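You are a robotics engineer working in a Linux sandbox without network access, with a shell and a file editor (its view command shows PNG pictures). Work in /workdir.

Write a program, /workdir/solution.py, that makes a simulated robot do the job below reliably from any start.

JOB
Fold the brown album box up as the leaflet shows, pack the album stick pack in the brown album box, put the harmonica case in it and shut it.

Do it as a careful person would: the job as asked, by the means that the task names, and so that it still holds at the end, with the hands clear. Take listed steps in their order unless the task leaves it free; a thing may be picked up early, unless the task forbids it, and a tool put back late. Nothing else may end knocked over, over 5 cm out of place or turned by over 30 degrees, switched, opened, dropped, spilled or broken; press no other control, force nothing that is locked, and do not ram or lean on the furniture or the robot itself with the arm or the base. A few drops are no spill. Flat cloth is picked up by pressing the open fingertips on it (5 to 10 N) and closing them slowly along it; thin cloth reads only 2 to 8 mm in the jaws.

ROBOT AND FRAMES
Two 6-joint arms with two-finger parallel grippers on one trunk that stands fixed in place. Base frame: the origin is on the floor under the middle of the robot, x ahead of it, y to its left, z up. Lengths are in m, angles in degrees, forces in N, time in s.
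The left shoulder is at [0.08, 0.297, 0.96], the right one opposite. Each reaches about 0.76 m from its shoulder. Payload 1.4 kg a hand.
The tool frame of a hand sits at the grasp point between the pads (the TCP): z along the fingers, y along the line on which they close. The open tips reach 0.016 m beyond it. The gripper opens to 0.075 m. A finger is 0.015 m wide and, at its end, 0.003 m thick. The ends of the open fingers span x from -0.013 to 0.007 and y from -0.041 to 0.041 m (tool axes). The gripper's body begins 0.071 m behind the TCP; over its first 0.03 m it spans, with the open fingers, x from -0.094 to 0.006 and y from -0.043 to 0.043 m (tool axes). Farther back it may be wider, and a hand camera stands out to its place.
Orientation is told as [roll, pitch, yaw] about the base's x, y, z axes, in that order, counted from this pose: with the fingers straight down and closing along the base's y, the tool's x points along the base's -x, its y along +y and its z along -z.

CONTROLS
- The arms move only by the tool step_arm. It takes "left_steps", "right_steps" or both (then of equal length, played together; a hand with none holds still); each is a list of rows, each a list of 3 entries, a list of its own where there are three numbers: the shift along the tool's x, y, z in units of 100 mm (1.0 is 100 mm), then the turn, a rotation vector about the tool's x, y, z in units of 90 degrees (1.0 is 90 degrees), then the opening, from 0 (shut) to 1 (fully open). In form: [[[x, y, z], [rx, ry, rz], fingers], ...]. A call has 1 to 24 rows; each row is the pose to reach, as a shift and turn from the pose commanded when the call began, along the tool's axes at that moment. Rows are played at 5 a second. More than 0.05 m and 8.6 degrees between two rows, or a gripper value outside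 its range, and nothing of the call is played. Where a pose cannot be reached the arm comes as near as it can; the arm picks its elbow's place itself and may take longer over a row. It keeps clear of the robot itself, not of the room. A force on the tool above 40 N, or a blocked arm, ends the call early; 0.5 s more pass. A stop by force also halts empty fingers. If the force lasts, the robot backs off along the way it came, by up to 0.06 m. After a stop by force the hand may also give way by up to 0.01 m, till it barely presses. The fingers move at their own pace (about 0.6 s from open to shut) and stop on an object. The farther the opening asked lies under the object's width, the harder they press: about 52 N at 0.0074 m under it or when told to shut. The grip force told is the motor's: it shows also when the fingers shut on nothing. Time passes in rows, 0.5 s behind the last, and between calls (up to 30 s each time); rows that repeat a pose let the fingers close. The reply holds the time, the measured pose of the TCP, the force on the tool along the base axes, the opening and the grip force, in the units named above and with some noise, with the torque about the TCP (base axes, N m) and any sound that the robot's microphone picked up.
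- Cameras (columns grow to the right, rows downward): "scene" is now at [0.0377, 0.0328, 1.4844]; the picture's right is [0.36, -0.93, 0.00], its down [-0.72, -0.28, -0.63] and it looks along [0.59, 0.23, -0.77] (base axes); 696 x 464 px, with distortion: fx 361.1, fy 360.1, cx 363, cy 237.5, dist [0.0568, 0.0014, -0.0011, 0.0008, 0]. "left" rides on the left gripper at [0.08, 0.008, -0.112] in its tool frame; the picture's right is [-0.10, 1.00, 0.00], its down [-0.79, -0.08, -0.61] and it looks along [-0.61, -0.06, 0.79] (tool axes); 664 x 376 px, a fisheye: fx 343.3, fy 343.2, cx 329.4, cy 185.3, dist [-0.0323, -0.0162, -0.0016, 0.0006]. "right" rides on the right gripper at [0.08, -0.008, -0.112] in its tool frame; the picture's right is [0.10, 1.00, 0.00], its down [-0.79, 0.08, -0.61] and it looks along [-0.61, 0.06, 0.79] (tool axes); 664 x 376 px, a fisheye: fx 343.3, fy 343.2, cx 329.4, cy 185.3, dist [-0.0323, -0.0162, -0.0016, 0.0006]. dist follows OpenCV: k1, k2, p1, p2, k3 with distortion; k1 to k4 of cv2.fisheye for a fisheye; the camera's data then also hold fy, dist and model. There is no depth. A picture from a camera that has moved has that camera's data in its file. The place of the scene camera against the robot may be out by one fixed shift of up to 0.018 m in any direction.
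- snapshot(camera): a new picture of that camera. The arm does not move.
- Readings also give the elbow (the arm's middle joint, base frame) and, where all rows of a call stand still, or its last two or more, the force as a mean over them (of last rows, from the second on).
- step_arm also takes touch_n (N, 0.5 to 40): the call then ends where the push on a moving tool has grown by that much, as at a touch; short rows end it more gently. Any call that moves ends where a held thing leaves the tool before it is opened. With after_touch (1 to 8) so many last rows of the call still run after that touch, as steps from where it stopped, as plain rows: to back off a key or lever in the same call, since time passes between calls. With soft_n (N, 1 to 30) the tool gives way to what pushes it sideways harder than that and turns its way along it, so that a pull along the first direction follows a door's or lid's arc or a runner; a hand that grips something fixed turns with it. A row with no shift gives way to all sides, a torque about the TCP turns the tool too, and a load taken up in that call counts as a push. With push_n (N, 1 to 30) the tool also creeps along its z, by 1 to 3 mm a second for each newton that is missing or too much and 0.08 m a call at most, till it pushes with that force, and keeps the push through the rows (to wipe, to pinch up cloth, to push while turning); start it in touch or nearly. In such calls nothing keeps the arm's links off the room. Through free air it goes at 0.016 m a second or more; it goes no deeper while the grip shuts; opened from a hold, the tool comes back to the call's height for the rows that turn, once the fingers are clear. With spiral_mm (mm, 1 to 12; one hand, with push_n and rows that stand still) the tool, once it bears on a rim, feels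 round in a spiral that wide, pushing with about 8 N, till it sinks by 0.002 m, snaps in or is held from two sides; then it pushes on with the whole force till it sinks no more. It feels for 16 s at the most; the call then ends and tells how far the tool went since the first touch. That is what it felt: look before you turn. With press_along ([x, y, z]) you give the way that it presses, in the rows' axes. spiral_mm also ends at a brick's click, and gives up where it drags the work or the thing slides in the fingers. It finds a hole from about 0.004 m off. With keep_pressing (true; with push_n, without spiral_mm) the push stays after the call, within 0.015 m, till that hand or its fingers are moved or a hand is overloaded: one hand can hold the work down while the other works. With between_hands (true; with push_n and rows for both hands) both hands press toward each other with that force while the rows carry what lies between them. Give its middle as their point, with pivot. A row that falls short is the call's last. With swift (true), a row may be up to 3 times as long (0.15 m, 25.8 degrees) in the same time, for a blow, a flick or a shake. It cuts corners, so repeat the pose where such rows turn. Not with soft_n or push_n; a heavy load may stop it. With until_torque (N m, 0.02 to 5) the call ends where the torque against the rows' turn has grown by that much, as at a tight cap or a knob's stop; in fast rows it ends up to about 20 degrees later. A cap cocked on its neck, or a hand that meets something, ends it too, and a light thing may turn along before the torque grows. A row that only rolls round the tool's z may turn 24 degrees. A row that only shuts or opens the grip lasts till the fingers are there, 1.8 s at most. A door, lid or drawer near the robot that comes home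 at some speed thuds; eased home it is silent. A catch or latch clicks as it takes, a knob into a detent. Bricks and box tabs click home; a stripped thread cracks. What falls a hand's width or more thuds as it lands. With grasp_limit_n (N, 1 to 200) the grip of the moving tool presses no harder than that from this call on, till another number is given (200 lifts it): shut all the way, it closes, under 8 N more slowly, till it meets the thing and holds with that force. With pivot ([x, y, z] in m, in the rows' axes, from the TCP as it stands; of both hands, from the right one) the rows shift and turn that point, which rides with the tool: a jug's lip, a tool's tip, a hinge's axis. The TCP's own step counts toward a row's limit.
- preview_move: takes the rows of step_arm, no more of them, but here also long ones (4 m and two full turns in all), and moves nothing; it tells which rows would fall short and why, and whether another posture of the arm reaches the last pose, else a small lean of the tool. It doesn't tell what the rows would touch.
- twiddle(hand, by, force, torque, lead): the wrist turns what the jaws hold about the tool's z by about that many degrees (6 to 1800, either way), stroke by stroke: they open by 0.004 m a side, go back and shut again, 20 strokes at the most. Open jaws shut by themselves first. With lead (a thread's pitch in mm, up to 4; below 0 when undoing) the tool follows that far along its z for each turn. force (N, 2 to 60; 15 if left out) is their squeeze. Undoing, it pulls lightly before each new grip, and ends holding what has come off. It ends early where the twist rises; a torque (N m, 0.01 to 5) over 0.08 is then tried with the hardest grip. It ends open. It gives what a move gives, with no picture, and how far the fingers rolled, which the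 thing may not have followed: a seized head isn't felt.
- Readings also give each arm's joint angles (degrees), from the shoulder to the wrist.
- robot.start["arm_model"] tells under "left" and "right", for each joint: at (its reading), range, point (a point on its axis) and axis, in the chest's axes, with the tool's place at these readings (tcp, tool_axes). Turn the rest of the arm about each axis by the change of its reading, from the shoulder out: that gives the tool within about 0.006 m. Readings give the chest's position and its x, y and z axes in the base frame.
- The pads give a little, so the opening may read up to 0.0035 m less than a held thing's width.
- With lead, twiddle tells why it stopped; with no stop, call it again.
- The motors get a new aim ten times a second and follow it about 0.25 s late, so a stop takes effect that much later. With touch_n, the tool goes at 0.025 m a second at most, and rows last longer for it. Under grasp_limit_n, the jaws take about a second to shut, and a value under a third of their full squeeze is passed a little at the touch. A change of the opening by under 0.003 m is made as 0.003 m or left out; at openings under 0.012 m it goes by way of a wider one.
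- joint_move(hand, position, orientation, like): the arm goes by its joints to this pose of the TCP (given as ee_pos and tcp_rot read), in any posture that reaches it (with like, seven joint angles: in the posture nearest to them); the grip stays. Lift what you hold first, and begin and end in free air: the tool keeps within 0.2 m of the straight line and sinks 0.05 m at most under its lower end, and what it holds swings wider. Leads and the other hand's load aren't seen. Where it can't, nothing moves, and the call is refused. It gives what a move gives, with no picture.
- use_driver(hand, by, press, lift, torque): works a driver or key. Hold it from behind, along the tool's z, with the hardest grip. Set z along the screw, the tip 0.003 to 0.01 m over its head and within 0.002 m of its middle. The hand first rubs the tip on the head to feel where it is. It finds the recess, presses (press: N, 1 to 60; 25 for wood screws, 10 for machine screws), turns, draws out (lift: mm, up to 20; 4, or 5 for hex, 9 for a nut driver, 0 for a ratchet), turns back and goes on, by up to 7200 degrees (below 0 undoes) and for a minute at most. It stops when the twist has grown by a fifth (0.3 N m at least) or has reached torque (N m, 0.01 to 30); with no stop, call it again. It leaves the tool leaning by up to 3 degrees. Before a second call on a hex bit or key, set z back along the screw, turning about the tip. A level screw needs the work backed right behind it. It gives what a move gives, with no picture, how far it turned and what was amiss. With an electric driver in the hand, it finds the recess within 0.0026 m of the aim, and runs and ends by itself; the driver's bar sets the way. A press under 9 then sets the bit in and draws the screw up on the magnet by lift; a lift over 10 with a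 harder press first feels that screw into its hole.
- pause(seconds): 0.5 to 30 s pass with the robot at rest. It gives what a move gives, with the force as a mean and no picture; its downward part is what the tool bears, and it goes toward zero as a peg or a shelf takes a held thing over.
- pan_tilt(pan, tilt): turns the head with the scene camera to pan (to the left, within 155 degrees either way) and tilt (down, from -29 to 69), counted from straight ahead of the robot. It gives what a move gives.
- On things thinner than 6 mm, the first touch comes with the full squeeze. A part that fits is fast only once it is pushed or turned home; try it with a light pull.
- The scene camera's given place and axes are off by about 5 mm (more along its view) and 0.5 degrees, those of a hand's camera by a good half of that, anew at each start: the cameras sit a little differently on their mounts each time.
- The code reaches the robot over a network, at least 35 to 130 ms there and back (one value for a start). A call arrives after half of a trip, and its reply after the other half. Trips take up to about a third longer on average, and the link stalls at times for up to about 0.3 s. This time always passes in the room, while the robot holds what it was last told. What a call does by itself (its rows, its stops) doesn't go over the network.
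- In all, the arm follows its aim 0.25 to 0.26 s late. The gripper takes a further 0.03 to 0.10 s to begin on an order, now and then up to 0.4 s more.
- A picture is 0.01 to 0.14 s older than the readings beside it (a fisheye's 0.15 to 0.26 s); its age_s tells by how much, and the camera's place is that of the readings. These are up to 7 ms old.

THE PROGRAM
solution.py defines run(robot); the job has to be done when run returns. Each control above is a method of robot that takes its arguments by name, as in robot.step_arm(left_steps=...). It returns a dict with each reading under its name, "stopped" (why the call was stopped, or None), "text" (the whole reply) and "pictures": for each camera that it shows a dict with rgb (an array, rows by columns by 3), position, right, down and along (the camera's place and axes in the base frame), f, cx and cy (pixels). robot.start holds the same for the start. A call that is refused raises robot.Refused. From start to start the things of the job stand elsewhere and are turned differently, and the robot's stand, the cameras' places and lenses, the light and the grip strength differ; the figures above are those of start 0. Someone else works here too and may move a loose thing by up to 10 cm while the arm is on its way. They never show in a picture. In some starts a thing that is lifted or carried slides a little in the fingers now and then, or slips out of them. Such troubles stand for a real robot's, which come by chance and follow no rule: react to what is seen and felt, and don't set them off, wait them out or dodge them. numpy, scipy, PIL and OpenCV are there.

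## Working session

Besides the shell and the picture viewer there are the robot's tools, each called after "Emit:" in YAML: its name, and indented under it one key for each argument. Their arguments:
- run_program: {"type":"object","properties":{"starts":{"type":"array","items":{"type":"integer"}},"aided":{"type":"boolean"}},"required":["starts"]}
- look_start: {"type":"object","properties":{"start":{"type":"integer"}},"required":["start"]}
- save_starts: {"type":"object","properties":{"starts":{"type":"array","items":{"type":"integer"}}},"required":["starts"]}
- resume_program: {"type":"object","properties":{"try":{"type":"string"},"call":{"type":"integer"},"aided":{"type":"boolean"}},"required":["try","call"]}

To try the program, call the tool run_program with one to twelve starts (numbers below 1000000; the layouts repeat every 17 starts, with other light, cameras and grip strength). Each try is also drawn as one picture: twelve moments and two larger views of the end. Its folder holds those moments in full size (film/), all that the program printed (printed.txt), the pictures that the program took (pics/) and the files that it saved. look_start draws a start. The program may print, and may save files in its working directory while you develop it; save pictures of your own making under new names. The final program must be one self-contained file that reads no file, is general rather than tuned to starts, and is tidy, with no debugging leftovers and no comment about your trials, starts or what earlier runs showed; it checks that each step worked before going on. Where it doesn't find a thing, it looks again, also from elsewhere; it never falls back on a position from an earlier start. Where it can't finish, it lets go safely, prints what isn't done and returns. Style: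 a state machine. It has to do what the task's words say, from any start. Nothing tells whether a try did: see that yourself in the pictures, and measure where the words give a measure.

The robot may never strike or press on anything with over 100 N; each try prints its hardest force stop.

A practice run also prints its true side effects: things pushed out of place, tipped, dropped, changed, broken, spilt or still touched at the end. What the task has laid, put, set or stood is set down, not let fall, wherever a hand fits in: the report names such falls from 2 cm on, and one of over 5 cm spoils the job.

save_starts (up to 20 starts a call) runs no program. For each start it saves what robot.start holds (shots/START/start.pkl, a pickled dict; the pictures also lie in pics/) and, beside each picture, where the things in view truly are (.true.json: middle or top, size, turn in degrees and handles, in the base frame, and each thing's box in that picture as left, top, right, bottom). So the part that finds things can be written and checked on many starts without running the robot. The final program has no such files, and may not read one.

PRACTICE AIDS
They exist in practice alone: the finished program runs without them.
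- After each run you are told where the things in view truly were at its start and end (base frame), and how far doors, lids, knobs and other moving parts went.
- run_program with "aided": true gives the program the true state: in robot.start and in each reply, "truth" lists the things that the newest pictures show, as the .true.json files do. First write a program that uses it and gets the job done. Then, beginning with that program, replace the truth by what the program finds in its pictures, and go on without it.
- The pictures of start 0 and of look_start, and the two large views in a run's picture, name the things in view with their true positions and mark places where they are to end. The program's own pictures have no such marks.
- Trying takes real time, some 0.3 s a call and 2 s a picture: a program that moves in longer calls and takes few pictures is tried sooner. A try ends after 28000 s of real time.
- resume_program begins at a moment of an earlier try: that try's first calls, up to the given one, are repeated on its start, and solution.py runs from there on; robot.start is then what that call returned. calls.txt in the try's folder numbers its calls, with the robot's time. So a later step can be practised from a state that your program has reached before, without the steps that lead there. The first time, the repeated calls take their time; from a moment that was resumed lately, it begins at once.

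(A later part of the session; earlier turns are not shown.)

Emit:
resume_program:
  try: "026_start13"
  call: 209
  aided: true

```text
start 13: the program ran to its end; ended at 473 s after 56 calls; force stops 0; side effects: none; picture: runs/028_start13/film.png
truly, at the start (base frame, m): brown album box middle [0.414, 0.234, 0.741], turned 37.0 degrees; album stick pack middle [0.547, 0.004, 0.749], turned 61.0 degrees; brown album box inside top [0.413, 0.235, 0.743], turned 37.0 degrees; harmonica case middle [0.652, 0.072, 0.751], turned -22.0 degrees; brown album box back wall middle [0.35, 0.318, 0.741], turned to -0.0 degrees (shut 90.0, open 0.0); brown album box left back ear middle [0.254, 0.244, 0.741], turned to 0.0 degrees (shut 90.0, open 0.0); brown album box left side middle [0.318, 0.16, 0.741], turned to 0.0 degrees (shut 90.0, open 0.0); brown album box lid middle [0.289, 0.399, 0.741], turned to 0.0 degrees (shut 90.0, open 0.0); brown album box left lid wing middle [0.199, 0.334, 0.741], turned to 0.0 degrees (shut 90.0, open 0.0); brown album box right back ear middle [0.446, 0.391, 0.741], turned to 0.0 degrees (shut 90.0, open 0.0); brown album box right side middle [0.511, 0.307, 0.741], turned to 0.0 degrees (shut 90.0, open 0.0); brown album box right lid wing middle [0.375, 0.468, 0.741], turned to 0.0 degrees (shut 90.0, open 0.0); brown album box front wall middle [0.479, 0.149, 0.741], turned to -0.0 degrees (shut 90.0, open 0.0); brown album box left front ear middle [0.383, 0.075, 0.741], turned to -0.0 degrees (shut 90.0, open 0.0); brown album box lid flap middle [0.23, 0.475, 0.741], turned to 0.0 degrees (shut 90.0, open 0.0); brown album box wall top middle [0.496, 0.127, 0.741], turned to -0.0 degrees (shut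 90.0, open 0.0)
truly, at the end (base frame, m): brown album box middle [0.34, 0.262, 0.741], turned 26.0 degrees; album stick pack middle [0.547, 0.004, 0.749], turned 61.0 degrees; brown album box inside top [0.34, 0.263, 0.743], turned 26.0 degrees; harmonica case middle [0.652, 0.072, 0.751], turned -22.0 degrees; brown album box lid flap middle [0.209, 0.533, 0.774], turned to 0.0 degrees (shut 90.0, open 0.0); brown album box lid middle [0.251, 0.447, 0.76], turned to -0.7 degrees (shut 90.0, open 0.0); brown album box right lid wing middle [0.349, 0.498, 0.761], turned to 0.9 degrees (shut 90.0, open 0.0); brown album box left lid wing middle [0.15, 0.402, 0.761], turned to 0.3 degrees (shut 90.0, open 0.0); brown album box back wall middle [0.294, 0.357, 0.745], turned to 9.0 degrees (shut 90.0, open 0.0); brown album box right back ear middle [0.372, 0.364, 0.769], turned to 89.4 degrees (shut 90.0, open 0.0); brown album box left back ear middle [0.24, 0.301, 0.77], turned to 89.3 degrees (shut 90.0, open 0.0); brown album box right side middle [0.43, 0.305, 0.766], turned to 82.4 degrees (shut 90.0, open 0.0); brown album box left side middle [0.25, 0.218, 0.766], turned to 80.8 degrees (shut 90.0, open 0.0); album box leaflet middle [0.584, 0.468, 0.873], turned -50.0 degrees; teal band t-shirt middle [0.112, 0.846, 0.776], its own corners (two of the hem, then the upper outer ends) [[0.053, 0.899, 0.745], [0.109, 0.853, 0.745], [0.077, 0.741, 0.745], [0.127, 0.939, 0.745]], the middle of its top edge [0.155, 0.77, 0.749], 21% lying open; shirt basket middle [0.103, 0.841, 0.785], turned -135.0 degrees
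truly, parts that move: brown album box back wall turns from 90 (shut) to 0 (open) degrees: -0 at the start, -0.3 to 27.2 on the way, 9 at the end; brown album box left back ear turns from 90 (shut) to 0 (open) degrees: 0 at the start, 0 to 156.9 on the way, 89.3 at the end; brown album box left side turns from 90 (shut) to 0 (open) degrees: 0 at the start, 0 to 82.6 on the way, 80.8 at the end; brown album box lid turns from 90 (shut) to 0 (open) degrees: 0 at the start, -0.7 to 2.5 on the way, -0.7 at the end; brown album box left lid wing turns from 90 (shut) to 0 (open) degrees: 0 at the start, 0 to 0.3 on the way, 0.3 at the end; brown album box right back ear turns from 90 (shut) to 0 (open) degrees: 0 at the start, 0 to 89.4 on the way, 89.4 at the end; brown album box right side turns from 90 (shut) to 0 (open) degrees: 0 at the start, 0 to 91 on the way, 82.4 at the end; brown album box right lid wing turns from 90 (shut) to 0 (open) degrees: 0 at the start, 0 to 0.9 on the way, 0.9 at the end
```

```bash
cd /workdir/runs; d=$(ls -d * | tail -1); cat $d/log.txt | cut -c1-200
```

```text
dragged [425. 205.  36.] beL=24 feL=85 sL=82 beR=89 feR=91 sR=80 box(422,213,32,z1,t0)
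back ear L -1 23.5 159.5
219   held  w 2 g 60 beL=24 box(421,211,31,z1,t0)
220   swung  w 2 g 60 beL=157 box(417,206,28,z0,t0)
221   kept  w 2 g 59 beL=157 box(417,206,28,z0,t0)
223 let go  w 30 g 0 beL=89 box(416,206,29,z0,t0)
dragged [360. 200.  27.] beL=89 feL=85 sL=82 beR=89 feR=91 sR=80 box(373,200,27,z0,t0)
CHECKPOINT ears 228 beL=89 feL=85 sL=82 beR=89 feR=91 sR=80 box(373,200,27,z0,t0)
front 12.5 (-1, 25, 0)
wall 20.0 (1, 28, -1, 15)
242   seized  w 75 g 0 beL=89 feL=85 sL=82 beR=89 feR=91 sR=90 box(370,200,27,z1,t0)
243   nose up B[141. 187.] A[206. 149.] th -30 w 75 g 0 back=27 beL=89 feL=85 sL=82 lid=2 beR=89 feR=91 sR=90 box(366,210,27,z43,t29)
244   behind B[80. 97.] A[80. 97.] th -35 w 0 g 46 back=27 beL=89 feL=85 sL=82 lid=2 beR=89 feR=91 sR=90 box(366,210,27,z43,t29)
245    lead -8 B[ 52. 127.] A[ 52. 127.] th -34 w 0 g 46 back=27 front=7 inner=3 beL=89 feL=85 sL=82 lid=2 beR=89 feR=91 sR=90 top=3 box(366,210,27,z43,t29)
246    lead -11 B[ 18. 152.] A[ 18. 152.] th -28 w 0 g 46 back=27 front=25 inner=8 beL=89 feL=85 sL=82 lid=2 beR=89 feR=91 sR=91 top=9 box(366,213,26,z43,t29)
247    lead -12 B[ -4. 160.] A[ -4. 160.] th -18 w 0 g 46 back=27 front=42 inner=6 beL=89 feL=85 sL=82 lid=2 beR=89 feR=91 sR=91 top=8 box(366,213,26,z43,t29)
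249   level B[13. 75.] A[13. 75.] th -19 w 0 g 46 back=9 front=73 inner=5 beL=89 feL=86 sL=82 beR=89 feR=91 wR=1 sR=90 top=6 box(367,207,26,z1,t1)
250    lead -8 B[-3. 77.] A[-3. 77.] th -14 w 0 g 46 back=9 front=85 inner=5 beL=89 feL=89 sL=81 beR=89 feR=91 wR=1 sR=90 top=6 box(367,207,26,z1,t1)
251    lead -8 B[-10.  76.] A[-10.  76.] th -14 w 0 g 46 back=9 front=90 inner=5 beL=89 feL=91 sL=81 beR=89 feR=91 wR=1 sR=90 top=6 box(367,207,26,z1,t0)
252    lead -12 B[-8. 63.] A[-8. 63.] th -12 w 0 g 46 back=9 front=91 inner=3 beL=89 feL=91 sL=81 beR=89 feR=93 wR=1 sR=90 top=5 box(367,207,26,z1,t0)
253    lead -12 B[-8. 57.] A[23. 48.] th -16 w 32 g 0 back=9 front=91 inner=2 beL=89 feL=94 sL=81 beR=89 feR=103 wR=1 sR=90 top=4 box(367,208,26,z1,t0)
254    lead -12 B[-8. 55.] A[22. 47.] th -15 w 32 g 0 back=9 front=91 inner=2 beL=89 feL=95 sL=81 beR=89 feR=105 wR=1 sR=90 top=4 box(367,208,26,z1,t0)
255    lead -12 B[-8. 55.] A[19. 50.] th -9 w 28 g 0 back=9 front=91 inner=2 beL=89 feL=96 sL=81 beR=89 feR=109 wR=1 sR=90 top=6 box(367,208,26,z1,t0)
256    lead -12 B[-3. 28.] A[19. 28.] th -1 w 21 g 0 back=9 front=91 inner=9 beL=89 feL=96 sL=81 beR=89 feR=110 wR=1 sR=90 top=12 box(367,208,26,z1,t0)
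257    lead -12 B[-0. 28.] A[16. 29.] th 3 w 16 g 0 back=9 front=91 inner=11 beL=89 feL=96 sL=81 beR=89 feR=110 wR=1 sR=90 top=15 box(367,208,26,z0,t0)
258   squeezed B[ 9. 21.] A[ 9. 21.] th 1 w 0 g 41 back=9 front=91 inner=12 beL=89 feL=96 sL=81 beR=89 feR=109 wR=1 sR=90 top=14 box(367,208,26,z0,t0)
259   opened B[ 2. 21.] A[42. 23.] th 3 w 40 g 0 back=9 front=91 inner=10 beL=89 feL=97 sL=81 beR=89 feR=114 wR=1 sR=90 top=16 box(367,209,25,z0,t0)
CHECKPOINT front 263 back=9 front=51 inner=1 beL=89 feL=86 sL=81 beR=89 feR=96 wR=1 sR=82 top=3 box(340,262,26,z0,t0)
back=9 beL=89 sL=81 beR=89 wR=1 sR=82 box(340,262,26,z0,t0)
```

```bash
cd /workdir/dev; python3 - <<'E'
s=open('f1.py').read()
i=s.index("    way = [tip(touch(f, l, 26), -15, inward=k, press=p)")
s=s[:i]+'''    grip.origin = grip.origin + (holder.here().at - taken) * (1, 1, 0)
    force, before = 1.5, 0
    for _ in range(30):
        place = grip.measure(arm.here(tip((0, 0), 0, arm.width * 1000).point).at)
        slope = np.arctan2(place[1] - 49, place[0] + (3 if place[1] > 49 else 6.5)) / RAD % 360 + 4
        rep('  slope %.0f force %.1f' % (slope, force))
        if slope > 250:
            break
        force = np.clip(force + (1.2 if slope - before < 9 else -1), 1.5, 9)
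        before, l = slope, min(slope + 20, 268)
        place = polar(6.5, min(l, 180)) + (0, 49) + polar(30, l) + polar(3, l - 90)
        push = dict(inward=force * sin(l - 10), press=-force * cos(l - 10))
        tilt = np.interp(l, (90, 180, 200, 255), (-15, -18, -18, 0))
        pose = tip(place, tilt, **push) if l < 165 else astride(place, tilt, **push)
        arm.glide(pose, start=last, speed=0.04)
        last = pose
    arm.glide(grip.pose((-3.2, 22), 0, 0, 9.5, squeeze=9.5, press=2), dwell=5, start=last); rep('  squeezed')
    arm.glide(grip.pose((-3.2, 22), 0, 0, 40), dwell=3); rep('  opened')
    arm.glide(grip.pose((-3.2, 130), 0, 0, 40))
'''
s=s.replace("    pitches = np.linspace(0, pitch, 6)\n","    pitches, taken = np.linspace(0, pitch, 6), holder.here().at\n")
s=s.replace("polar(107, pitch - 4) - polar(32, 65)","polar(107, pitch - 2) - polar(30, 65)").replace("touch(65, 72, 26)","touch(65, 70, 28)").replace("touch(78, 90, 26)","touch(78, 86, 30)")
open('f1.py','w').write(s)
E
cat > r2.py <<'E'
def run(robot):
    rig, b = restore(robot, BLOB); L, R = rig.arms['left'], rig.arms['right']
    front(rig)
    save(rig, 'front')
    park(rig, 'left'); rig.view('scene'); P(tstate(rig.reply))
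E
python3 embed.py 028 ears; ./mk.sh xp.py f1.py f1t.py st.py r2.py
```

```text
(no output)
```

Emit:
resume_program:
  try: "028_start13"
  call: 228
  aided: true

```text
start 13: the program crashed; ended at 483 s after 48 calls; force stops 0; side effects: none; picture: runs/029_start13/film.png
truly, at the start (base frame, m): brown album box middle [0.414, 0.234, 0.741], turned 37.0 degrees; album stick pack middle [0.547, 0.004, 0.749], turned 61.0 degrees; brown album box inside top [0.413, 0.235, 0.743], turned 37.0 degrees; harmonica case middle [0.652, 0.072, 0.751], turned -22.0 degrees; brown album box back wall middle [0.35, 0.318, 0.741], turned to -0.0 degrees (shut 90.0, open 0.0); brown album box left back ear middle [0.254, 0.244, 0.741], turned to 0.0 degrees (shut 90.0, open 0.0); brown album box left side middle [0.318, 0.16, 0.741], turned to 0.0 degrees (shut 90.0, open 0.0); brown album box lid middle [0.289, 0.399, 0.741], turned to 0.0 degrees (shut 90.0, open 0.0); brown album box left lid wing middle [0.199, 0.334, 0.741], turned to 0.0 degrees (shut 90.0, open 0.0); brown album box right back ear middle [0.446, 0.391, 0.741], turned to 0.0 degrees (shut 90.0, open 0.0); brown album box right side middle [0.511, 0.307, 0.741], turned to 0.0 degrees (shut 90.0, open 0.0); brown album box right lid wing middle [0.375, 0.468, 0.741], turned to 0.0 degrees (shut 90.0, open 0.0); brown album box front wall middle [0.479, 0.149, 0.741], turned to -0.0 degrees (shut 90.0, open 0.0); brown album box left front ear middle [0.383, 0.075, 0.741], turned to -0.0 degrees (shut 90.0, open 0.0); brown album box lid flap middle [0.23, 0.475, 0.741], turned to 0.0 degrees (shut 90.0, open 0.0); brown album box wall top middle [0.496, 0.127, 0.741],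 turned to -0.0 degrees (shut 90.0, open 0.0)
truly, at the end (base frame, m): brown album box middle [0.375, 0.201, 0.741], turned 28.0 degrees; album stick pack middle [0.547, 0.004, 0.749], turned 61.0 degrees; brown album box inside top [0.374, 0.202, 0.743], turned 28.0 degrees; harmonica case middle [0.652, 0.072, 0.751], turned -22.0 degrees; brown album box inner wall middle [0.417, 0.121, 0.8], turned to 36.2 degrees (shut 90.0, open 0.0); brown album box wall top middle [0.426, 0.102, 0.783], turned to 56.5 degrees (shut 90.0, open 0.0); brown album box right side middle [0.463, 0.247, 0.766], turned to 82.4 degrees (shut 90.0, open 0.0); brown album box right back ear middle [0.402, 0.304, 0.769], turned to 89.4 degrees (shut 90.0, open 0.0); brown album box front wall middle [0.42, 0.115, 0.761], turned to 51.5 degrees (shut 90.0, open 0.0); brown album box left front ear middle [0.349, 0.097, 0.77], turned to 86.3 degrees (shut 90.0, open 0.0); brown album box right front ear middle [0.474, 0.164, 0.77], turned to 89.5 degrees (shut 90.0, open 0.0); brown album box left side middle [0.286, 0.154, 0.766], turned to 82.6 degrees (shut 90.0, open 0.0); brown album box back wall middle [0.325, 0.294, 0.745], turned to 9.0 degrees (shut 90.0, open 0.0); brown album box left back ear middle [0.274, 0.236, 0.769], turned to 89.3 degrees (shut 90.0, open 0.0); brown album box right lid wing middle [0.376, 0.437, 0.761], turned to 0.8 degrees (shut 90.0, open 0.0); album box leaflet middle [0.584, 0.468, 0.873], turned -50.0 degrees
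truly, parts that move: brown album box back wall turns from 90 (shut) to 0 (open) degrees: -0 at the start, -0.1 to 28 on the way, 9 at the end; brown album box left back ear turns from 90 (shut) to 0 (open) degrees: 0 at the start, 0 to 156.9 on the way, 89.3 at the end; brown album box left side turns from 90 (shut) to 0 (open) degrees: 0 at the start, 0 to 90 on the way, 82.6 at the end; brown album box lid turns from 90 (shut) to 0 (open) degrees: 0 at the start, -0.8 to 2.2 on the way, -0.8 at the end; brown album box left lid wing turns from 90 (shut) to 0 (open) degrees: 0 at the start, 0 to 0.3 on the way, 0.3 at the end; brown album box right back ear turns from 90 (shut) to 0 (open) degrees: 0 at the start, 0 to 89.4 on the way, 89.4 at the end; brown album box right side turns from 90 (shut) to 0 (open) degrees: 0 at the start, 0 to 91 on the way, 82.4 at the end; brown album box right lid wing turns from 90 (shut) to 0 (open) degrees: 0 at the start, 0 to 0.8 on the way, 0.8 at the end
Traceback (most recent call last):
  File "solution.py", line 1077, in run
    front(rig)
    ~~~~~^^^^^
  File "solution.py", line 1073, in front
    h = L.here(); L.glide(h.but(width=0.04, push=0 * EZ), dwell=3); L.glide(h.but(width=0.04, push=0 * EZ, at=h.at + EZ * 0.08)); mirror(rig, True); park(rig, 'right')
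                                                                                                                                                     ~~~~^^^^^^^^^^^^^^
  File "solution.py", line 730, in park
    s = np.sign(ROOT[h][1]); rig.arms[h].jump(Pose(ROOT[h] + [0.16, 0.22 * s, 0.03], ori(50 * s), 0.075))
                             ~~~~~~~~~~~~~~~~^^^^^^^^^^^^^^^^^^^^^^^^^^^^^^^^^^^^^^^^^^^^^^^^^^^^^^^^^^^^
  File "solution.py", line 640, in jump
    self.rig.call("joint_move", hand=self.hand, position=p.tolist(), orientation=to_rpy(R).tolist())
    ~~~~~~~~~~~~~^^^^^^^^^^^^^^^^^^^^^^^^^^^^^^^^^^^^^^^^^^^^^^^^^^^^^^^^^^^^^^^^^^^^^^^^^^^^^^^^^^^
  File "solution.py", line 708, in _counted
    self.n = getattr(self, 'n', 0) + 1; r = _call(self, control, **k)
                                            ~~~~~^^^^^^^^^^^^^^^^^^^^
  File "solution.py", line 658, in call
    self.reply = {**self.reply, **getattr(self.robot, control)(**arguments)}
                                  ~~~~~~~~~~~~~~~~~~~~~~~~~~~~^^^^^^^^^^^^^
Refused: it found no way there; nothing moved
```

```bash
cd /workdir/runs; d=$(ls -d * | tail -1); cat $d/log.txt | sed 's/ be[LR]=[0-9]*//g; s/ w[LR]=[0-9]*//g' | cut -c1-200
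```

```text
front 12.5 (-1, 25, 0)
wall 20.0 (1, 28, -1, 15)
242   seized  w 75 g 0 feL=85 sL=82 feR=91 sR=90 box(372,200,27,z1,t0)
243   nose up B[140. 189.] A[205. 152.] th -30 w 75 g 0 back=27 feL=85 sL=82 lid=2 feR=91 sR=90 box(368,209,27,z43,t30)
244   behind B[ 79. 103.] A[ 79. 103.] th -35 w 0 g 46 back=28 feL=85 sL=82 lid=2 feR=91 sR=90 box(368,209,27,z42,t30)
245    lead -8 B[ 53. 130.] A[ 53. 130.] th -34 w 0 g 46 back=28 front=7 inner=3 feL=85 sL=82 lid=2 feR=91 sR=90 top=3 box(368,209,27,z42,t30)
246    lead -12 B[ 20. 154.] A[ 20. 154.] th -29 w 0 g 46 back=28 front=24 inner=8 feL=85 sL=82 lid=2 feR=91 sR=91 top=9 box(368,212,27,z43,t30)
247    lead -12 B[ -3. 162.] A[ -3. 162.] th -18 w 0 g 46 back=28 front=42 inner=6 feL=85 sL=82 lid=2 feR=91 sR=91 top=8 box(367,212,26,z43,t30)
249   level B[11. 79.] A[11. 79.] th -19 w 0 g 46 back=10 front=73 inner=6 feL=86 sL=82 feR=91 sR=90 top=6 box(369,206,26,z1,t0)
249   slope 65 force 1.5 B[11. 79.] A[11. 79.] th -19 w 0 g 46 back=10 front=73 inner=6 feL=86 sL=82 feR=91 sR=90 top=6 box(369,206,26,z1,t0)
250   slope 71 force 1.5 B[ 7. 80.] A[ 7. 80.] th -15 w 0 g 46 back=10 front=78 inner=5 feL=87 sL=81 feR=91 sR=90 top=6 box(369,206,26,z1,t0)
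251   slope 92 force 2.7 B[-6. 84.] A[-6. 84.] th -15 w 0 g 46 back=10 front=86 inner=5 feL=89 sL=81 feR=91 sR=90 top=6 box(369,206,26,z1,t0)
252   slope 101 force 1.7 B[-11.  83.] A[-11.  83.] th -15 w 0 g 46 back=10 front=91 inner=5 feL=91 sL=81 feR=91 sR=90 top=7 box(369,206,26,z1,t0)
253   slope 108 force 2.9 B[-15.  82.] A[-15.  82.] th -15 w 0 g 46 back=10 front=91 inner=8 feL=91 sL=81 feR=93 sR=90 top=11 box(369,206,26,z1,t0)
254   slope 115 force 4.1 B[-19.  80.] A[-19.  80.] th -16 w 0 g 46 back=10 front=91 inner=11 feL=94 sL=81 feR=101 sR=90 top=14 box(369,206,26,z1,t0)
255   slope 126 force 5.3 B[-25.  78.] A[-25.  78.] th -16 w 0 g 46 back=10 front=91 inner=12 feL=96 sL=81 feR=109 sR=90 top=24 box(369,206,26,z1,t0)
256   slope 131 force 4.3 B[-27.  76.] A[-27.  76.] th -17 w 0 g 46 back=10 front=91 inner=12 feL=96 sL=81 feR=109 sR=90 top=28 box(369,206,26,z1,t0)
257   slope 150 force 5.5 B[-35.  68.] A[-35.  68.] th -17 w 0 g 46 back=10 front=91 inner=12 feL=98 sL=81 feR=110 sR=90 top=48 box(369,206,26,z0,t0)
258   slope 168 force 4.5 B[-47.  60.] A[-7. 47.] th -19 w 43 g 1 back=10 front=91 inner=18 feL=99 sL=84 feR=109 sR=90 top=60 box(369,206,26,z0,t0)
259   slope 173 force 3.5 B[-46.  56.] A[-6. 42.] th -19 w 43 g 1 back=10 front=91 inner=17 feL=99 sL=85 feR=104 sR=90 top=66 box(369,206,26,z0,t0)
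260   slope 185 force 4.7 B[-46.  48.] A[-6. 34.] th -19 w 43 g 2 back=10 front=90 inner=17 feL=97 sL=88 feR=96 sR=90 top=80 box(369,206,26,z0,t0)
261   slope 196 force 3.7 B[-41.  42.] A[-1. 29.] th -17 w 43 g 1 back=10 front=90 inner=17 feL=93 sL=89 feR=96 sR=90 top=90 box(369,206,26,z0,t0)
262   slope 203 force 2.7 B[-37.  39.] A[-0. 30.] th -14 w 38 g 2 back=10 front=87 inner=22 feL=89 sL=89 feR=92 sR=90 top=92 box(369,206,26,z0,t0)
263   slope 207 force 3.9 B[-36.  38.] A[-1. 31.] th -11 w 36 g 3 back=10 front=87 inner=26 feL=89 sL=89 feR=92 sR=91 top=93 box(369,206,26,z0,t0)
264   slope 213 force 5.1 B[-33.  36.] A[-1. 31.] th -9 w 33 g 4 back=10 front=87 inner=30 feL=89 sL=89 feR=90 sR=90 top=93 box(369,205,26,z0,t0)
  STOP 265 step_arm stopped in row 1 (right hand): the held thing left the tool; the commanded pose is now the measured one
265   slope 218 force 6.3 B[-34.  33.] A[-4. 28.] th -8 w 30 g 3 back=10 front=89 inner=36 feL=90 sL=90 feR=90 sR=91 top=96 box(370,206,26,z1,t0)
  STOP 266 step_arm stopped in row 2 (right hand): the held thing left the tool; the commanded pose is now the measured one
266   slope 221 force 7.5 B[-31.  34.] A[-1. 30.] th -7 w 30 g 4 back=10 front=88 inner=36 feL=90 sL=90 feR=90 sR=91 top=96 box(371,204,26,z1,t0)
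  STOP 267 step_arm stopped in row 3 (right hand): the held thing left the tool; the commanded pose is now the measured one
267   slope 227 force 8.7 B[-27.  33.] A[ 1. 31.] th -6 w 28 g 4 back=10 front=88 inner=39 feL=90 sL=90 feR=90 sR=91 top=97 box(372,201,26,z1,t0)
  STOP 268 step_arm stopped in row 3 (right hand): the held thing left the tool; the commanded pose is now the measured one
268   slope 236 force 9.0 B[-22.  33.] A[ 3. 32.] th -4 w 25 g 5 back=10 front=88 inner=42 feL=90 sL=90 feR=90 sR=91 top=97 box(373,199,27,z1,t0)
  STOP 269 step_arm stopped in row 2 (right hand): the held thing left the tool; the commanded pose is now the measured one
269   slope 241 force 9.0 B[-20.  33.] A[ 2. 32.] th -2 w 23 g 4 back=10 front=90 inner=48 feL=90 sL=90 feR=90 sR=91 top=96 box(374,198,27,z1,t0)
  STOP 270 step_arm stopped in row 2 (right hand): the held thing left the tool; the commanded pose is now the measured one
270   slope 267 force 9.0 B[-12.  32.] A[ 5. 31.] th -1 w 17 g 6 back=9 front=90 inner=60 feL=90 sL=90 feR=90 sR=91 top=97 box(374,198,27,z1,t0)
271   squeezed B[-10.  33.] A[ 4. 33.] th -1 w 14 g 49 back=9 front=89 inner=72 feL=90 sL=89 feR=90 sR=91 top=90 box(375,198,27,z2,t1)
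272   opened B[-24.  32.] A[16. 32.] th -1 w 40 g 0 back=9 front=87 inner=54 feL=89 sL=89 lid=-1 feR=90 sR=91 top=85 box(375,202,28,z1,t0)
```

```bash
cd /workdir/dev; python3 - <<'E'
s=open('f1.py').read()
i=s.index("        if slope > 250:")
s=s[:i]+'''        if slope > 238:
            break
        force = np.clip(force + (1.5 if slope - before < 9 else -0.7), 2, 9)
        before, l = slope, min(slope + 20, 262)
        place = polar(6.5, min(l, 180)) + (0, 49) + polar(np.interp(l, (150, 200), (30, 36)), l) + polar(3, l - 90)
        push = dict(inward=force * sin(l - 15), press=-force * cos(l - 15))
        tilt = np.interp(l, (160, 210), (-15, 0))
        pose = tip(place, tilt, np.interp(l, (130, 175), (0, 62)), **push)
        arm.glide(pose, start=last, speed=0.04)
        last = pose
    save(arm.rig, 'hooked')
    height = min(place[1], 16)
    wide = grip.measure(arm.here(tip((0, 0), 0, arm.width * 1000).point).at)[0]
    arm.glide(tip((wide, height), 0, 1.5 - wide, press=5, inward=-3), grip.pose((-3.2, 14), 0, 0, 9.5, squeeze=9.5, press=5), dwell=5, start=last, speed=0.03); rep('  squeezed')
    P(arm.rig.reply['text'])
    arm.glide(grip.pose((-6, 16), 0, 0, 36), dwell=3); rep('  opened')
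    arm.glide(grip.pose((-6, 130), 0, 0, 36))
'''
s=s.replace("wall.pose(0, press=8), start=held","wall.pose(0, press=14), start=held")
open('f1.py','w').write(s)
s=open('f1t.py').read()
s=s.replace("; mirror(rig, True); park(rig, 'right')\n","; mirror(rig, True); R.glide(Pose([0.3, -0.15, 0.92], ori(30), 0.075), speed=0.15)\n")
open('f1t.py','w').write(s)
E
./mk.sh xp.py f1.py f1t.py st.py r2.py
```

```text
(no output)
```

Emit:
resume_program:
  try: "028_start13"
  call: 228
  aided: true

```text
start 13: the program ran to its end; ended at 493 s after 59 calls; force stops 0; side effects: none; picture: runs/030_start13/film.png
truly, at the start (base frame, m): brown album box middle [0.414, 0.234, 0.741], turned 37.0 degrees; album stick pack middle [0.547, 0.004, 0.749], turned 61.0 degrees; brown album box inside top [0.413, 0.235, 0.743], turned 37.0 degrees; harmonica case middle [0.652, 0.072, 0.751], turned -22.0 degrees; brown album box back wall middle [0.35, 0.318, 0.741], turned to -0.0 degrees (shut 90.0, open 0.0); brown album box left back ear middle [0.254, 0.244, 0.741], turned to 0.0 degrees (shut 90.0, open 0.0); brown album box left side middle [0.318, 0.16, 0.741], turned to 0.0 degrees (shut 90.0, open 0.0); brown album box lid middle [0.289, 0.399, 0.741], turned to 0.0 degrees (shut 90.0, open 0.0); brown album box left lid wing middle [0.199, 0.334, 0.741], turned to 0.0 degrees (shut 90.0, open 0.0); brown album box right back ear middle [0.446, 0.391, 0.741], turned to 0.0 degrees (shut 90.0, open 0.0); brown album box right side middle [0.511, 0.307, 0.741], turned to 0.0 degrees (shut 90.0, open 0.0); brown album box right lid wing middle [0.375, 0.468, 0.741], turned to 0.0 degrees (shut 90.0, open 0.0); brown album box front wall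 middle [0.479, 0.149, 0.741], turned to -0.0 degrees (shut 90.0, open 0.0); brown album box left front ear middle [0.383, 0.075, 0.741], turned to -0.0 degrees (shut 90.0, open 0.0); brown album box lid flap middle [0.23, 0.475, 0.741], turned to 0.0 degrees (shut 90.0, open 0.0); brown album box wall top middle [0.496, 0.127, 0.741], turned to -0.0 degrees (shut 90.0, open 0.0)
truly, at the end (base frame, m): brown album box middle [0.367, 0.205, 0.741], turned 27.0 degrees; album stick pack middle [0.547, 0.004, 0.749], turned 61.0 degrees; brown album box inside top [0.366, 0.206, 0.743], turned 27.0 degrees; harmonica case middle [0.652, 0.072, 0.751], turned -22.0 degrees; brown album box lid flap middle [0.231, 0.474, 0.771], turned to 0.0 degrees (shut 90.0, open 0.0); brown album box lid middle [0.274, 0.388, 0.758], turned to -0.7 degrees (shut 90.0, open 0.0); brown album box right lid wing middle [0.371, 0.441, 0.759], turned to 1.0 degrees (shut 90.0, open 0.0); brown album box left front ear middle [0.34, 0.101, 0.77], turned to 86.3 degrees (shut 90.0, open 0.0); brown album box left lid wing middle [0.174, 0.341, 0.759], turned to 0.3 degrees (shut 90.0, open 0.0); brown album box wall top middle [0.417, 0.105, 0.783], turned to 51.9 degrees (shut 90.0, open 0.0); brown album box inner wall middle [0.409, 0.121, 0.804], turned to 29.7 degrees (shut 90.0, open 0.0); brown album box front wall middle [0.411, 0.118, 0.761], turned to 51.7 degrees (shut 90.0, open 0.0); brown album box left side middle [0.278, 0.16, 0.766], turned to 82.6 degrees (shut 90.0, open 0.0); brown album box back wall middle [0.319, 0.299, 0.745], turned to 8.1 degrees (shut 90.0, open 0.0); brown album box right back ear middle [0.396, 0.307, 0.769], turned to 89.4 degrees (shut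 90.0, open 0.0); brown album box left back ear middle [0.267, 0.242, 0.769], turned to 89.3 degrees (shut 90.0, open 0.0)
truly, parts that move: brown album box back wall turns from 90 (shut) to 0 (open) degrees: -0 at the start, -0.1 to 25.4 on the way, 8.1 at the end; brown album box left back ear turns from 90 (shut) to 0 (open) degrees: 0 at the start, 0 to 89.3 on the way, 89.3 at the end; brown album box left side turns from 90 (shut) to 0 (open) degrees: 0 at the start, 0 to 90.3 on the way, 82.6 at the end; brown album box lid turns from 90 (shut) to 0 (open) degrees: 0 at the start, -0.7 to 4.5 on the way, -0.7 at the end; brown album box left lid wing turns from 90 (shut) to 0 (open) degrees: 0 at the start, 0 to 0.3 on the way, 0.3 at the end; brown album box right back ear turns from 90 (shut) to 0 (open) degrees: 0 at the start, 0 to 89.4 on the way, 89.4 at the end; brown album box right side turns from 90 (shut) to 0 (open) degrees: 0 at the start, 0 to 90.9 on the way, 82.4 at the end; brown album box right lid wing turns from 90 (shut) to 0 (open) degrees: 0 at the start, 0 to 1 on the way, 1 at the end
```

```bash
cd /workdir/runs; d=$(ls -d * | tail -1); cat $d/log.txt | sed 's/ be[LR]=[0-9]*//g; s/ w[LR]=[0-9]*//g' | cut -c1-200 | tail -n +10
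```

```text
249   slope 60 force 1.5 B[13. 79.] A[13. 79.] th -19 w 0 g 46 back=8 front=73 inner=5 feL=86 sL=82 feR=91 sR=90 top=6 box(367,205,26,z0,t0)
250   slope 73 force 2.0 B[ 6. 82.] A[ 6. 82.] th -15 w 0 g 46 back=8 front=80 inner=5 feL=87 sL=81 feR=91 sR=90 top=6 box(367,205,26,z2,t1)
251   slope 87 force 2.0 B[-3. 83.] A[-3. 83.] th -15 w 0 g 46 back=8 front=85 inner=5 feL=89 sL=81 feR=91 sR=90 top=6 box(367,205,26,z1,t0)
252   slope 100 force 2.0 B[-11.  83.] A[-11.  83.] th -15 w 0 g 46 back=8 front=91 inner=5 feL=91 sL=81 feR=91 sR=90 top=6 box(367,205,26,z0,t0)
253   slope 103 force 2.0 B[-13.  83.] A[-13.  83.] th -14 w 0 g 46 back=8 front=91 inner=6 feL=91 sL=81 feR=91 sR=90 top=8 box(367,205,26,z0,t0)
254   slope 111 force 3.5 B[-17.  81.] A[-17.  81.] th -14 w 0 g 46 back=8 front=91 inner=10 feL=92 sL=81 feR=94 sR=90 top=12 box(367,205,26,z0,t0)
255   slope 122 force 5.0 B[-23.  79.] A[-23.  79.] th -14 w 0 g 46 back=8 front=91 inner=12 feL=95 sL=81 feR=104 sR=90 top=21 box(367,205,26,z0,t0)
256   slope 139 force 4.3 B[-33.  74.] A[-17.  70.] th -15 w 17 g 0 back=8 front=91 inner=13 feL=96 sL=81 feR=109 sR=90 top=34 box(367,205,26,z0,t0)
257   slope 157 force 3.6 B[-43.  67.] A[-4. 56.] th -15 w 40 g 0 back=8 front=91 inner=14 feL=99 sL=82 feR=111 sR=90 top=51 box(367,205,26,z0,t0)
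258   slope 165 force 2.9 B[-45.  62.] A[16. 51.] th -11 w 62 g 0 back=8 front=91 inner=15 feL=99 sL=83 feR=111 sR=90 top=59 box(367,205,26,z0,t0)
259   slope 174 force 4.4 B[-47.  56.] A[14. 47.] th -8 w 62 g 0 back=8 front=91 inner=26 feL=99 sL=84 feR=108 sR=90 top=60 box(367,205,26,z0,t0)
260   slope 180 force 3.7 B[-47.  52.] A[15. 46.] th -5 w 62 g 0 back=8 front=91 inner=28 feL=99 sL=85 feR=104 sR=90 top=64 box(367,205,26,z0,t0)
261   slope 183 force 5.2 B[-45.  50.] A[16. 45.] th -4 w 62 g 0 back=8 front=90 inner=30 feL=97 sL=85 feR=97 sR=90 top=65 box(367,205,26,z0,t0)
262   slope 183 force 6.7 B[-44.  50.] A[18. 47.] th -3 w 62 g 0 back=8 front=88 inner=30 feL=94 sL=86 feR=96 sR=89 top=68 box(367,205,26,z0,t0)
263   slope 183 force 8.2 B[-43.  50.] A[19. 46.] th -3 w 62 g 0 back=8 front=88 inner=30 feL=94 sL=86 feR=96 sR=89 top=68 box(367,205,26,z0,t0)
264   slope 183 force 9.0 B[-43.  49.] A[19. 47.] th -3 w 62 g 0 back=8 front=87 inner=30 feL=94 sL=86 feR=96 sR=89 top=69 box(367,205,26,z0,t0)
265   slope 183 force 9.0 B[-43.  49.] A[19. 47.] th -3 w 62 g 0 back=8 front=87 inner=30 feL=94 sL=86 feR=96 sR=89 top=69 box(367,205,26,z0,t0)
266   slope 183 force 9.0 B[-42.  50.] A[20. 47.] th -3 w 62 g 0 back=8 front=87 inner=29 feL=94 sL=86 feR=96 sR=89 top=69 box(367,205,26,z0,t0)
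267   slope 182 force 9.0 B[-42.  50.] A[20. 47.] th -3 w 62 g 0 back=8 front=87 inner=29 feL=94 sL=86 feR=96 sR=89 top=70 box(367,205,26,z0,t0)
268   slope 183 force 9.0 B[-42.  50.] A[20. 47.] th -3 w 62 g 0 back=8 front=87 inner=29 feL=94 sL=86 feR=96 sR=89 top=70 box(367,205,26,z0,t0)
269   slope 183 force 9.0 B[-42.  49.] A[20. 47.] th -3 w 62 g 0 back=8 front=87 inner=29 feL=94 sL=86 feR=96 sR=89 top=70 box(367,205,26,z0,t0)
270   slope 184 force 9.0 B[-41.  49.] A[21. 47.] th -2 w 62 g 0 back=8 front=86 inner=29 feL=92 sL=86 feR=96 sR=89 top=72 box(367,205,26,z0,t0)
271   slope 184 force 9.0 B[-41.  49.] A[21. 47.] th -2 w 62 g 0 back=8 front=86 inner=29 feL=92 sL=86 feR=96 sR=89 top=72 box(367,205,26,z0,t0)
272   slope 184 force 9.0 B[-41.  49.] A[21. 47.] th -2 w 62 g 0 back=8 front=86 inner=29 feL=92 sL=86 feR=96 sR=89 top=72 box(367,205,26,z0,t0)
273   slope 184 force 9.0 B[-41.  49.] A[21. 47.] th -2 w 62 g 0 back=8 front=86 inner=29 feL=92 sL=86 feR=96 sR=89 top=72 box(367,205,26,z0,t0)
274   slope 184 force 9.0 B[-41.  49.] A[21. 47.] th -2 w 62 g 0 back=8 front=86 inner=28 feL=92 sL=86 feR=96 sR=89 top=72 box(367,205,26,z0,t0)
275   slope 184 force 9.0 B[-41.  49.] A[21. 47.] th -2 w 62 g 0 back=8 front=86 inner=28 feL=92 sL=86 feR=96 sR=89 top=72 box(367,205,26,z0,t0)
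276   slope 184 force 9.0 B[-41.  49.] A[21. 47.] th -2 w 62 g 0 back=8 front=85 inner=28 feL=92 sL=86 feR=96 sR=89 top=72 box(367,205,26,z0,t0)
277   slope 184 force 9.0 B[-41.  49.] A[21. 47.] th -2 w 62 g 0 back=8 front=85 inner=28 feL=92 sL=86 feR=96 sR=89 top=72 box(368,205,26,z0,t0)
278   slope 184 force 9.0 B[-41.  49.] A[21. 47.] th -2 w 62 g 0 back=8 front=85 inner=28 feL=91 sL=86 feR=96 sR=89 top=73 box(368,205,26,z0,t0)
CHECKPOINT hooked 279 back=8 front=85 inner=28 feL=91 sL=86 feR=96 sR=89 top=73 box(368,205,26,z0,t0)
280   squeezed B[-16.  44.] A[-6. 44.] th -0 w 9 g 61 back=8 front=90 inner=60 feL=91 sL=90 feR=92 sR=90 top=97 box(368,205,27,z0,t0)
time: 481.8
left_ee_pos: [0.4395, 0.2738, 0.7862]
left_tcp_rot: [3.0, -16.5, -62.8]
left_contact_force: [-1.2, 2.5, 14.0]
left_mean force: [-1.45, 2.35, 13.7]
left_wrist_torque: [-0.32, -0.36, -0.13]
left_gripper_width: 0.0022
left_grip_force: 60.0
left_joint angles: [3.9, 31.3, 0.0, 110.4, 27.0, 77.5, -57.2]
left_elbow: [0.2171, 0.289, 1.1859]
right_ee_pos: [0.4057, 0.1426, 0.8052]
right_tcp_rot: [2.2, -26.7, 24.4]
right_contact_force: [-2.0, -2.0, 12.5]
right_mean force: [-2.46, -2.31, 13.26]
right_wrist_torque: [0.02, 0.04, -0.07]
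right_gripper_width: 0.0093
right_grip_force: 60.6
right_joint angles: [53.2, 60.3, 0.0, 54.9, 40.1, 100.5, 25.9]
right_elbow: [0.209, -0.1001, 1.0909]
right joints allow a turn about the tool's z of: [90.0, -150.0]
chest position: [-0.0003, -0.0003, 0.96]
chest axes: [[1.0, 0.0, 0.0005], [0.0, 1.0, 0.0002], [-0.0005, -0.0002, 1.0]]
head pan, tilt: [7.3, 57.4]
stops so far: 2, the hardest at 40 N
281   opened B[-31.  40.] A[ 5. 40.] th -0 w 35 g 0 back=8 front=87 inner=40 feL=89 sL=88 feR=90 sR=90 top=82 box(369,205,27,z0,t0)
CHECKPOINT front 285 back=8 front=52 inner=30 feL=86 sL=83 feR=90 sR=82 top=52 box(367,205,27,z0,t0)
back=8 front=52 inner=30 feL=86 sL=83 top=52 box(367,205,27,z0,t0)
```

```bash
cd /workdir/dev; ls -la . src; cat mk.sh; wc -l src/* *.py
```

```text
.:
total 260
drwxr-xr-x 4 agent agent  4096 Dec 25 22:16 .
drwxr-xr-x 7 agent agent  4096 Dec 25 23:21 ..
-rw-r--r-- 1 agent agent  2631 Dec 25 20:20 base0.py
-rw-r--r-- 1 agent agent  6432 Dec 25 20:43 base1.py
-rw-r--r-- 1 agent agent   984 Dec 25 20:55 cal1.py
-rw-r--r-- 1 agent agent  2711 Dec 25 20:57 cal2.py
-rw-r--r-- 1 agent agent  2526 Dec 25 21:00 cal3.py
-rw-r--r-- 1 agent agent  2280 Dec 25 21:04 dbg.py
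-rw-r--r-- 1 agent agent  2012 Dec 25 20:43 e1.py
-rw-r--r-- 1 agent agent  2169 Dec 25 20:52 e2.py
-rw-r--r-- 1 agent agent  4760 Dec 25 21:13 e3.py
-rw-r--r-- 1 agent agent  4833 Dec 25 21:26 e4.py
-rw-r--r-- 1 agent agent   498 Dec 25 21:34 e5.py
-rw-r--r-- 1 agent agent  2231 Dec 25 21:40 e6.py
-rw-r--r-- 1 agent agent   203 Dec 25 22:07 embed.py
-rw-r--r-- 1 agent agent 13331 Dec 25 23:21 f1.py
-rw-r--r-- 1 agent agent  6120 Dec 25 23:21 f1t.py
-rw-r--r-- 1 agent agent  2522 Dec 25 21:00 fing.py
-rw-r--r-- 1 agent agent  1098 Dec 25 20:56 geo.py
-rw-r--r-- 1 agent agent  1577 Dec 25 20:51 lay.py
-rw-r--r-- 1 agent agent 35125 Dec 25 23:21 lib.py
-rw-r--r-- 1 agent agent   823 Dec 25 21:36 maps.py
-rwxr-xr-x 1 agent agent   234 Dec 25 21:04 mk.sh
-rw-r--r-- 1 agent agent  3664 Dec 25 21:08 mock.py
-rw-r--r-- 1 agent agent  1178 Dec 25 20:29 mont.py
-rw-r--r-- 1 agent agent  1348 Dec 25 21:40 pinch.py
-rw-r--r-- 1 agent agent   425 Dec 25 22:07 r1.py
-rw-r--r-- 1 agent agent   195 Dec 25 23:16 r2.py
drwxr-xr-x 2 agent agent  4096 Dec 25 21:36 scans
drwxr-xr-x 2 agent agent  4096 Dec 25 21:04 src
-rw-r--r-- 1 agent agent 58419 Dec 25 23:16 st.py
-rw-r--r-- 1 agent agent  1487 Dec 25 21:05 t.py
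-rw-r--r-- 1 agent agent  1820 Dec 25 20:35 tools.py
-rw-r--r-- 1 agent agent  8015 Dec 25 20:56 vis.py
-rw-r--r-- 1 agent agent  2798 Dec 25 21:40 xp.py

src:
total 48
drwxr-xr-x 2 agent agent  4096 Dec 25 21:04 .
drwxr-xr-x 4 agent agent  4096 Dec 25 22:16 ..
-rw-r--r-- 1 agent agent  5818 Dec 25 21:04 10_geom.py
-rw-r--r-- 1 agent agent  6143 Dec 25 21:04 20_card.py
-rw-r--r-- 1 agent agent 13591 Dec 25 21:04 30_est.py
-rw-r--r-- 1 agent agent  7293 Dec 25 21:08 40_arm.py
#!/bin/bash
# mk.sh [extra files]: library + dbg + extras -> solution.py and dev/lib.py
cd /workdir/dev; cat src/[1-7]*.py dbg.py > lib.py; cat lib.py "$@" > ../solution.py; python3 -m py_compile ../solution.py; rm -rf ../__pycache__
   147 src/10_geom.py
   116 src/20_card.py
   264 src/30_est.py
   156 src/40_arm.py
    51 base0.py
   115 base1.py
    17 cal1.py
    36 cal2.py
    36 cal3.py
    30 dbg.py
    32 e1.py
    28 e2.py
    51 e3.py
    51 e4.py
     7 e5.py
    21 e6.py
     3 embed.py
   250 f1.py
    73 f1t.py
    44 fing.py
    16 geo.py
    22 lay.py
   713 lib.py
    12 maps.py
    46 mock.py
    21 mont.py
    17 pinch.py
     8 r1.py
     5 r2.py
     1 st.py
    22 t.py
    34 tools.py
   114 vis.py
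    41 xp.py
  2600 total
```

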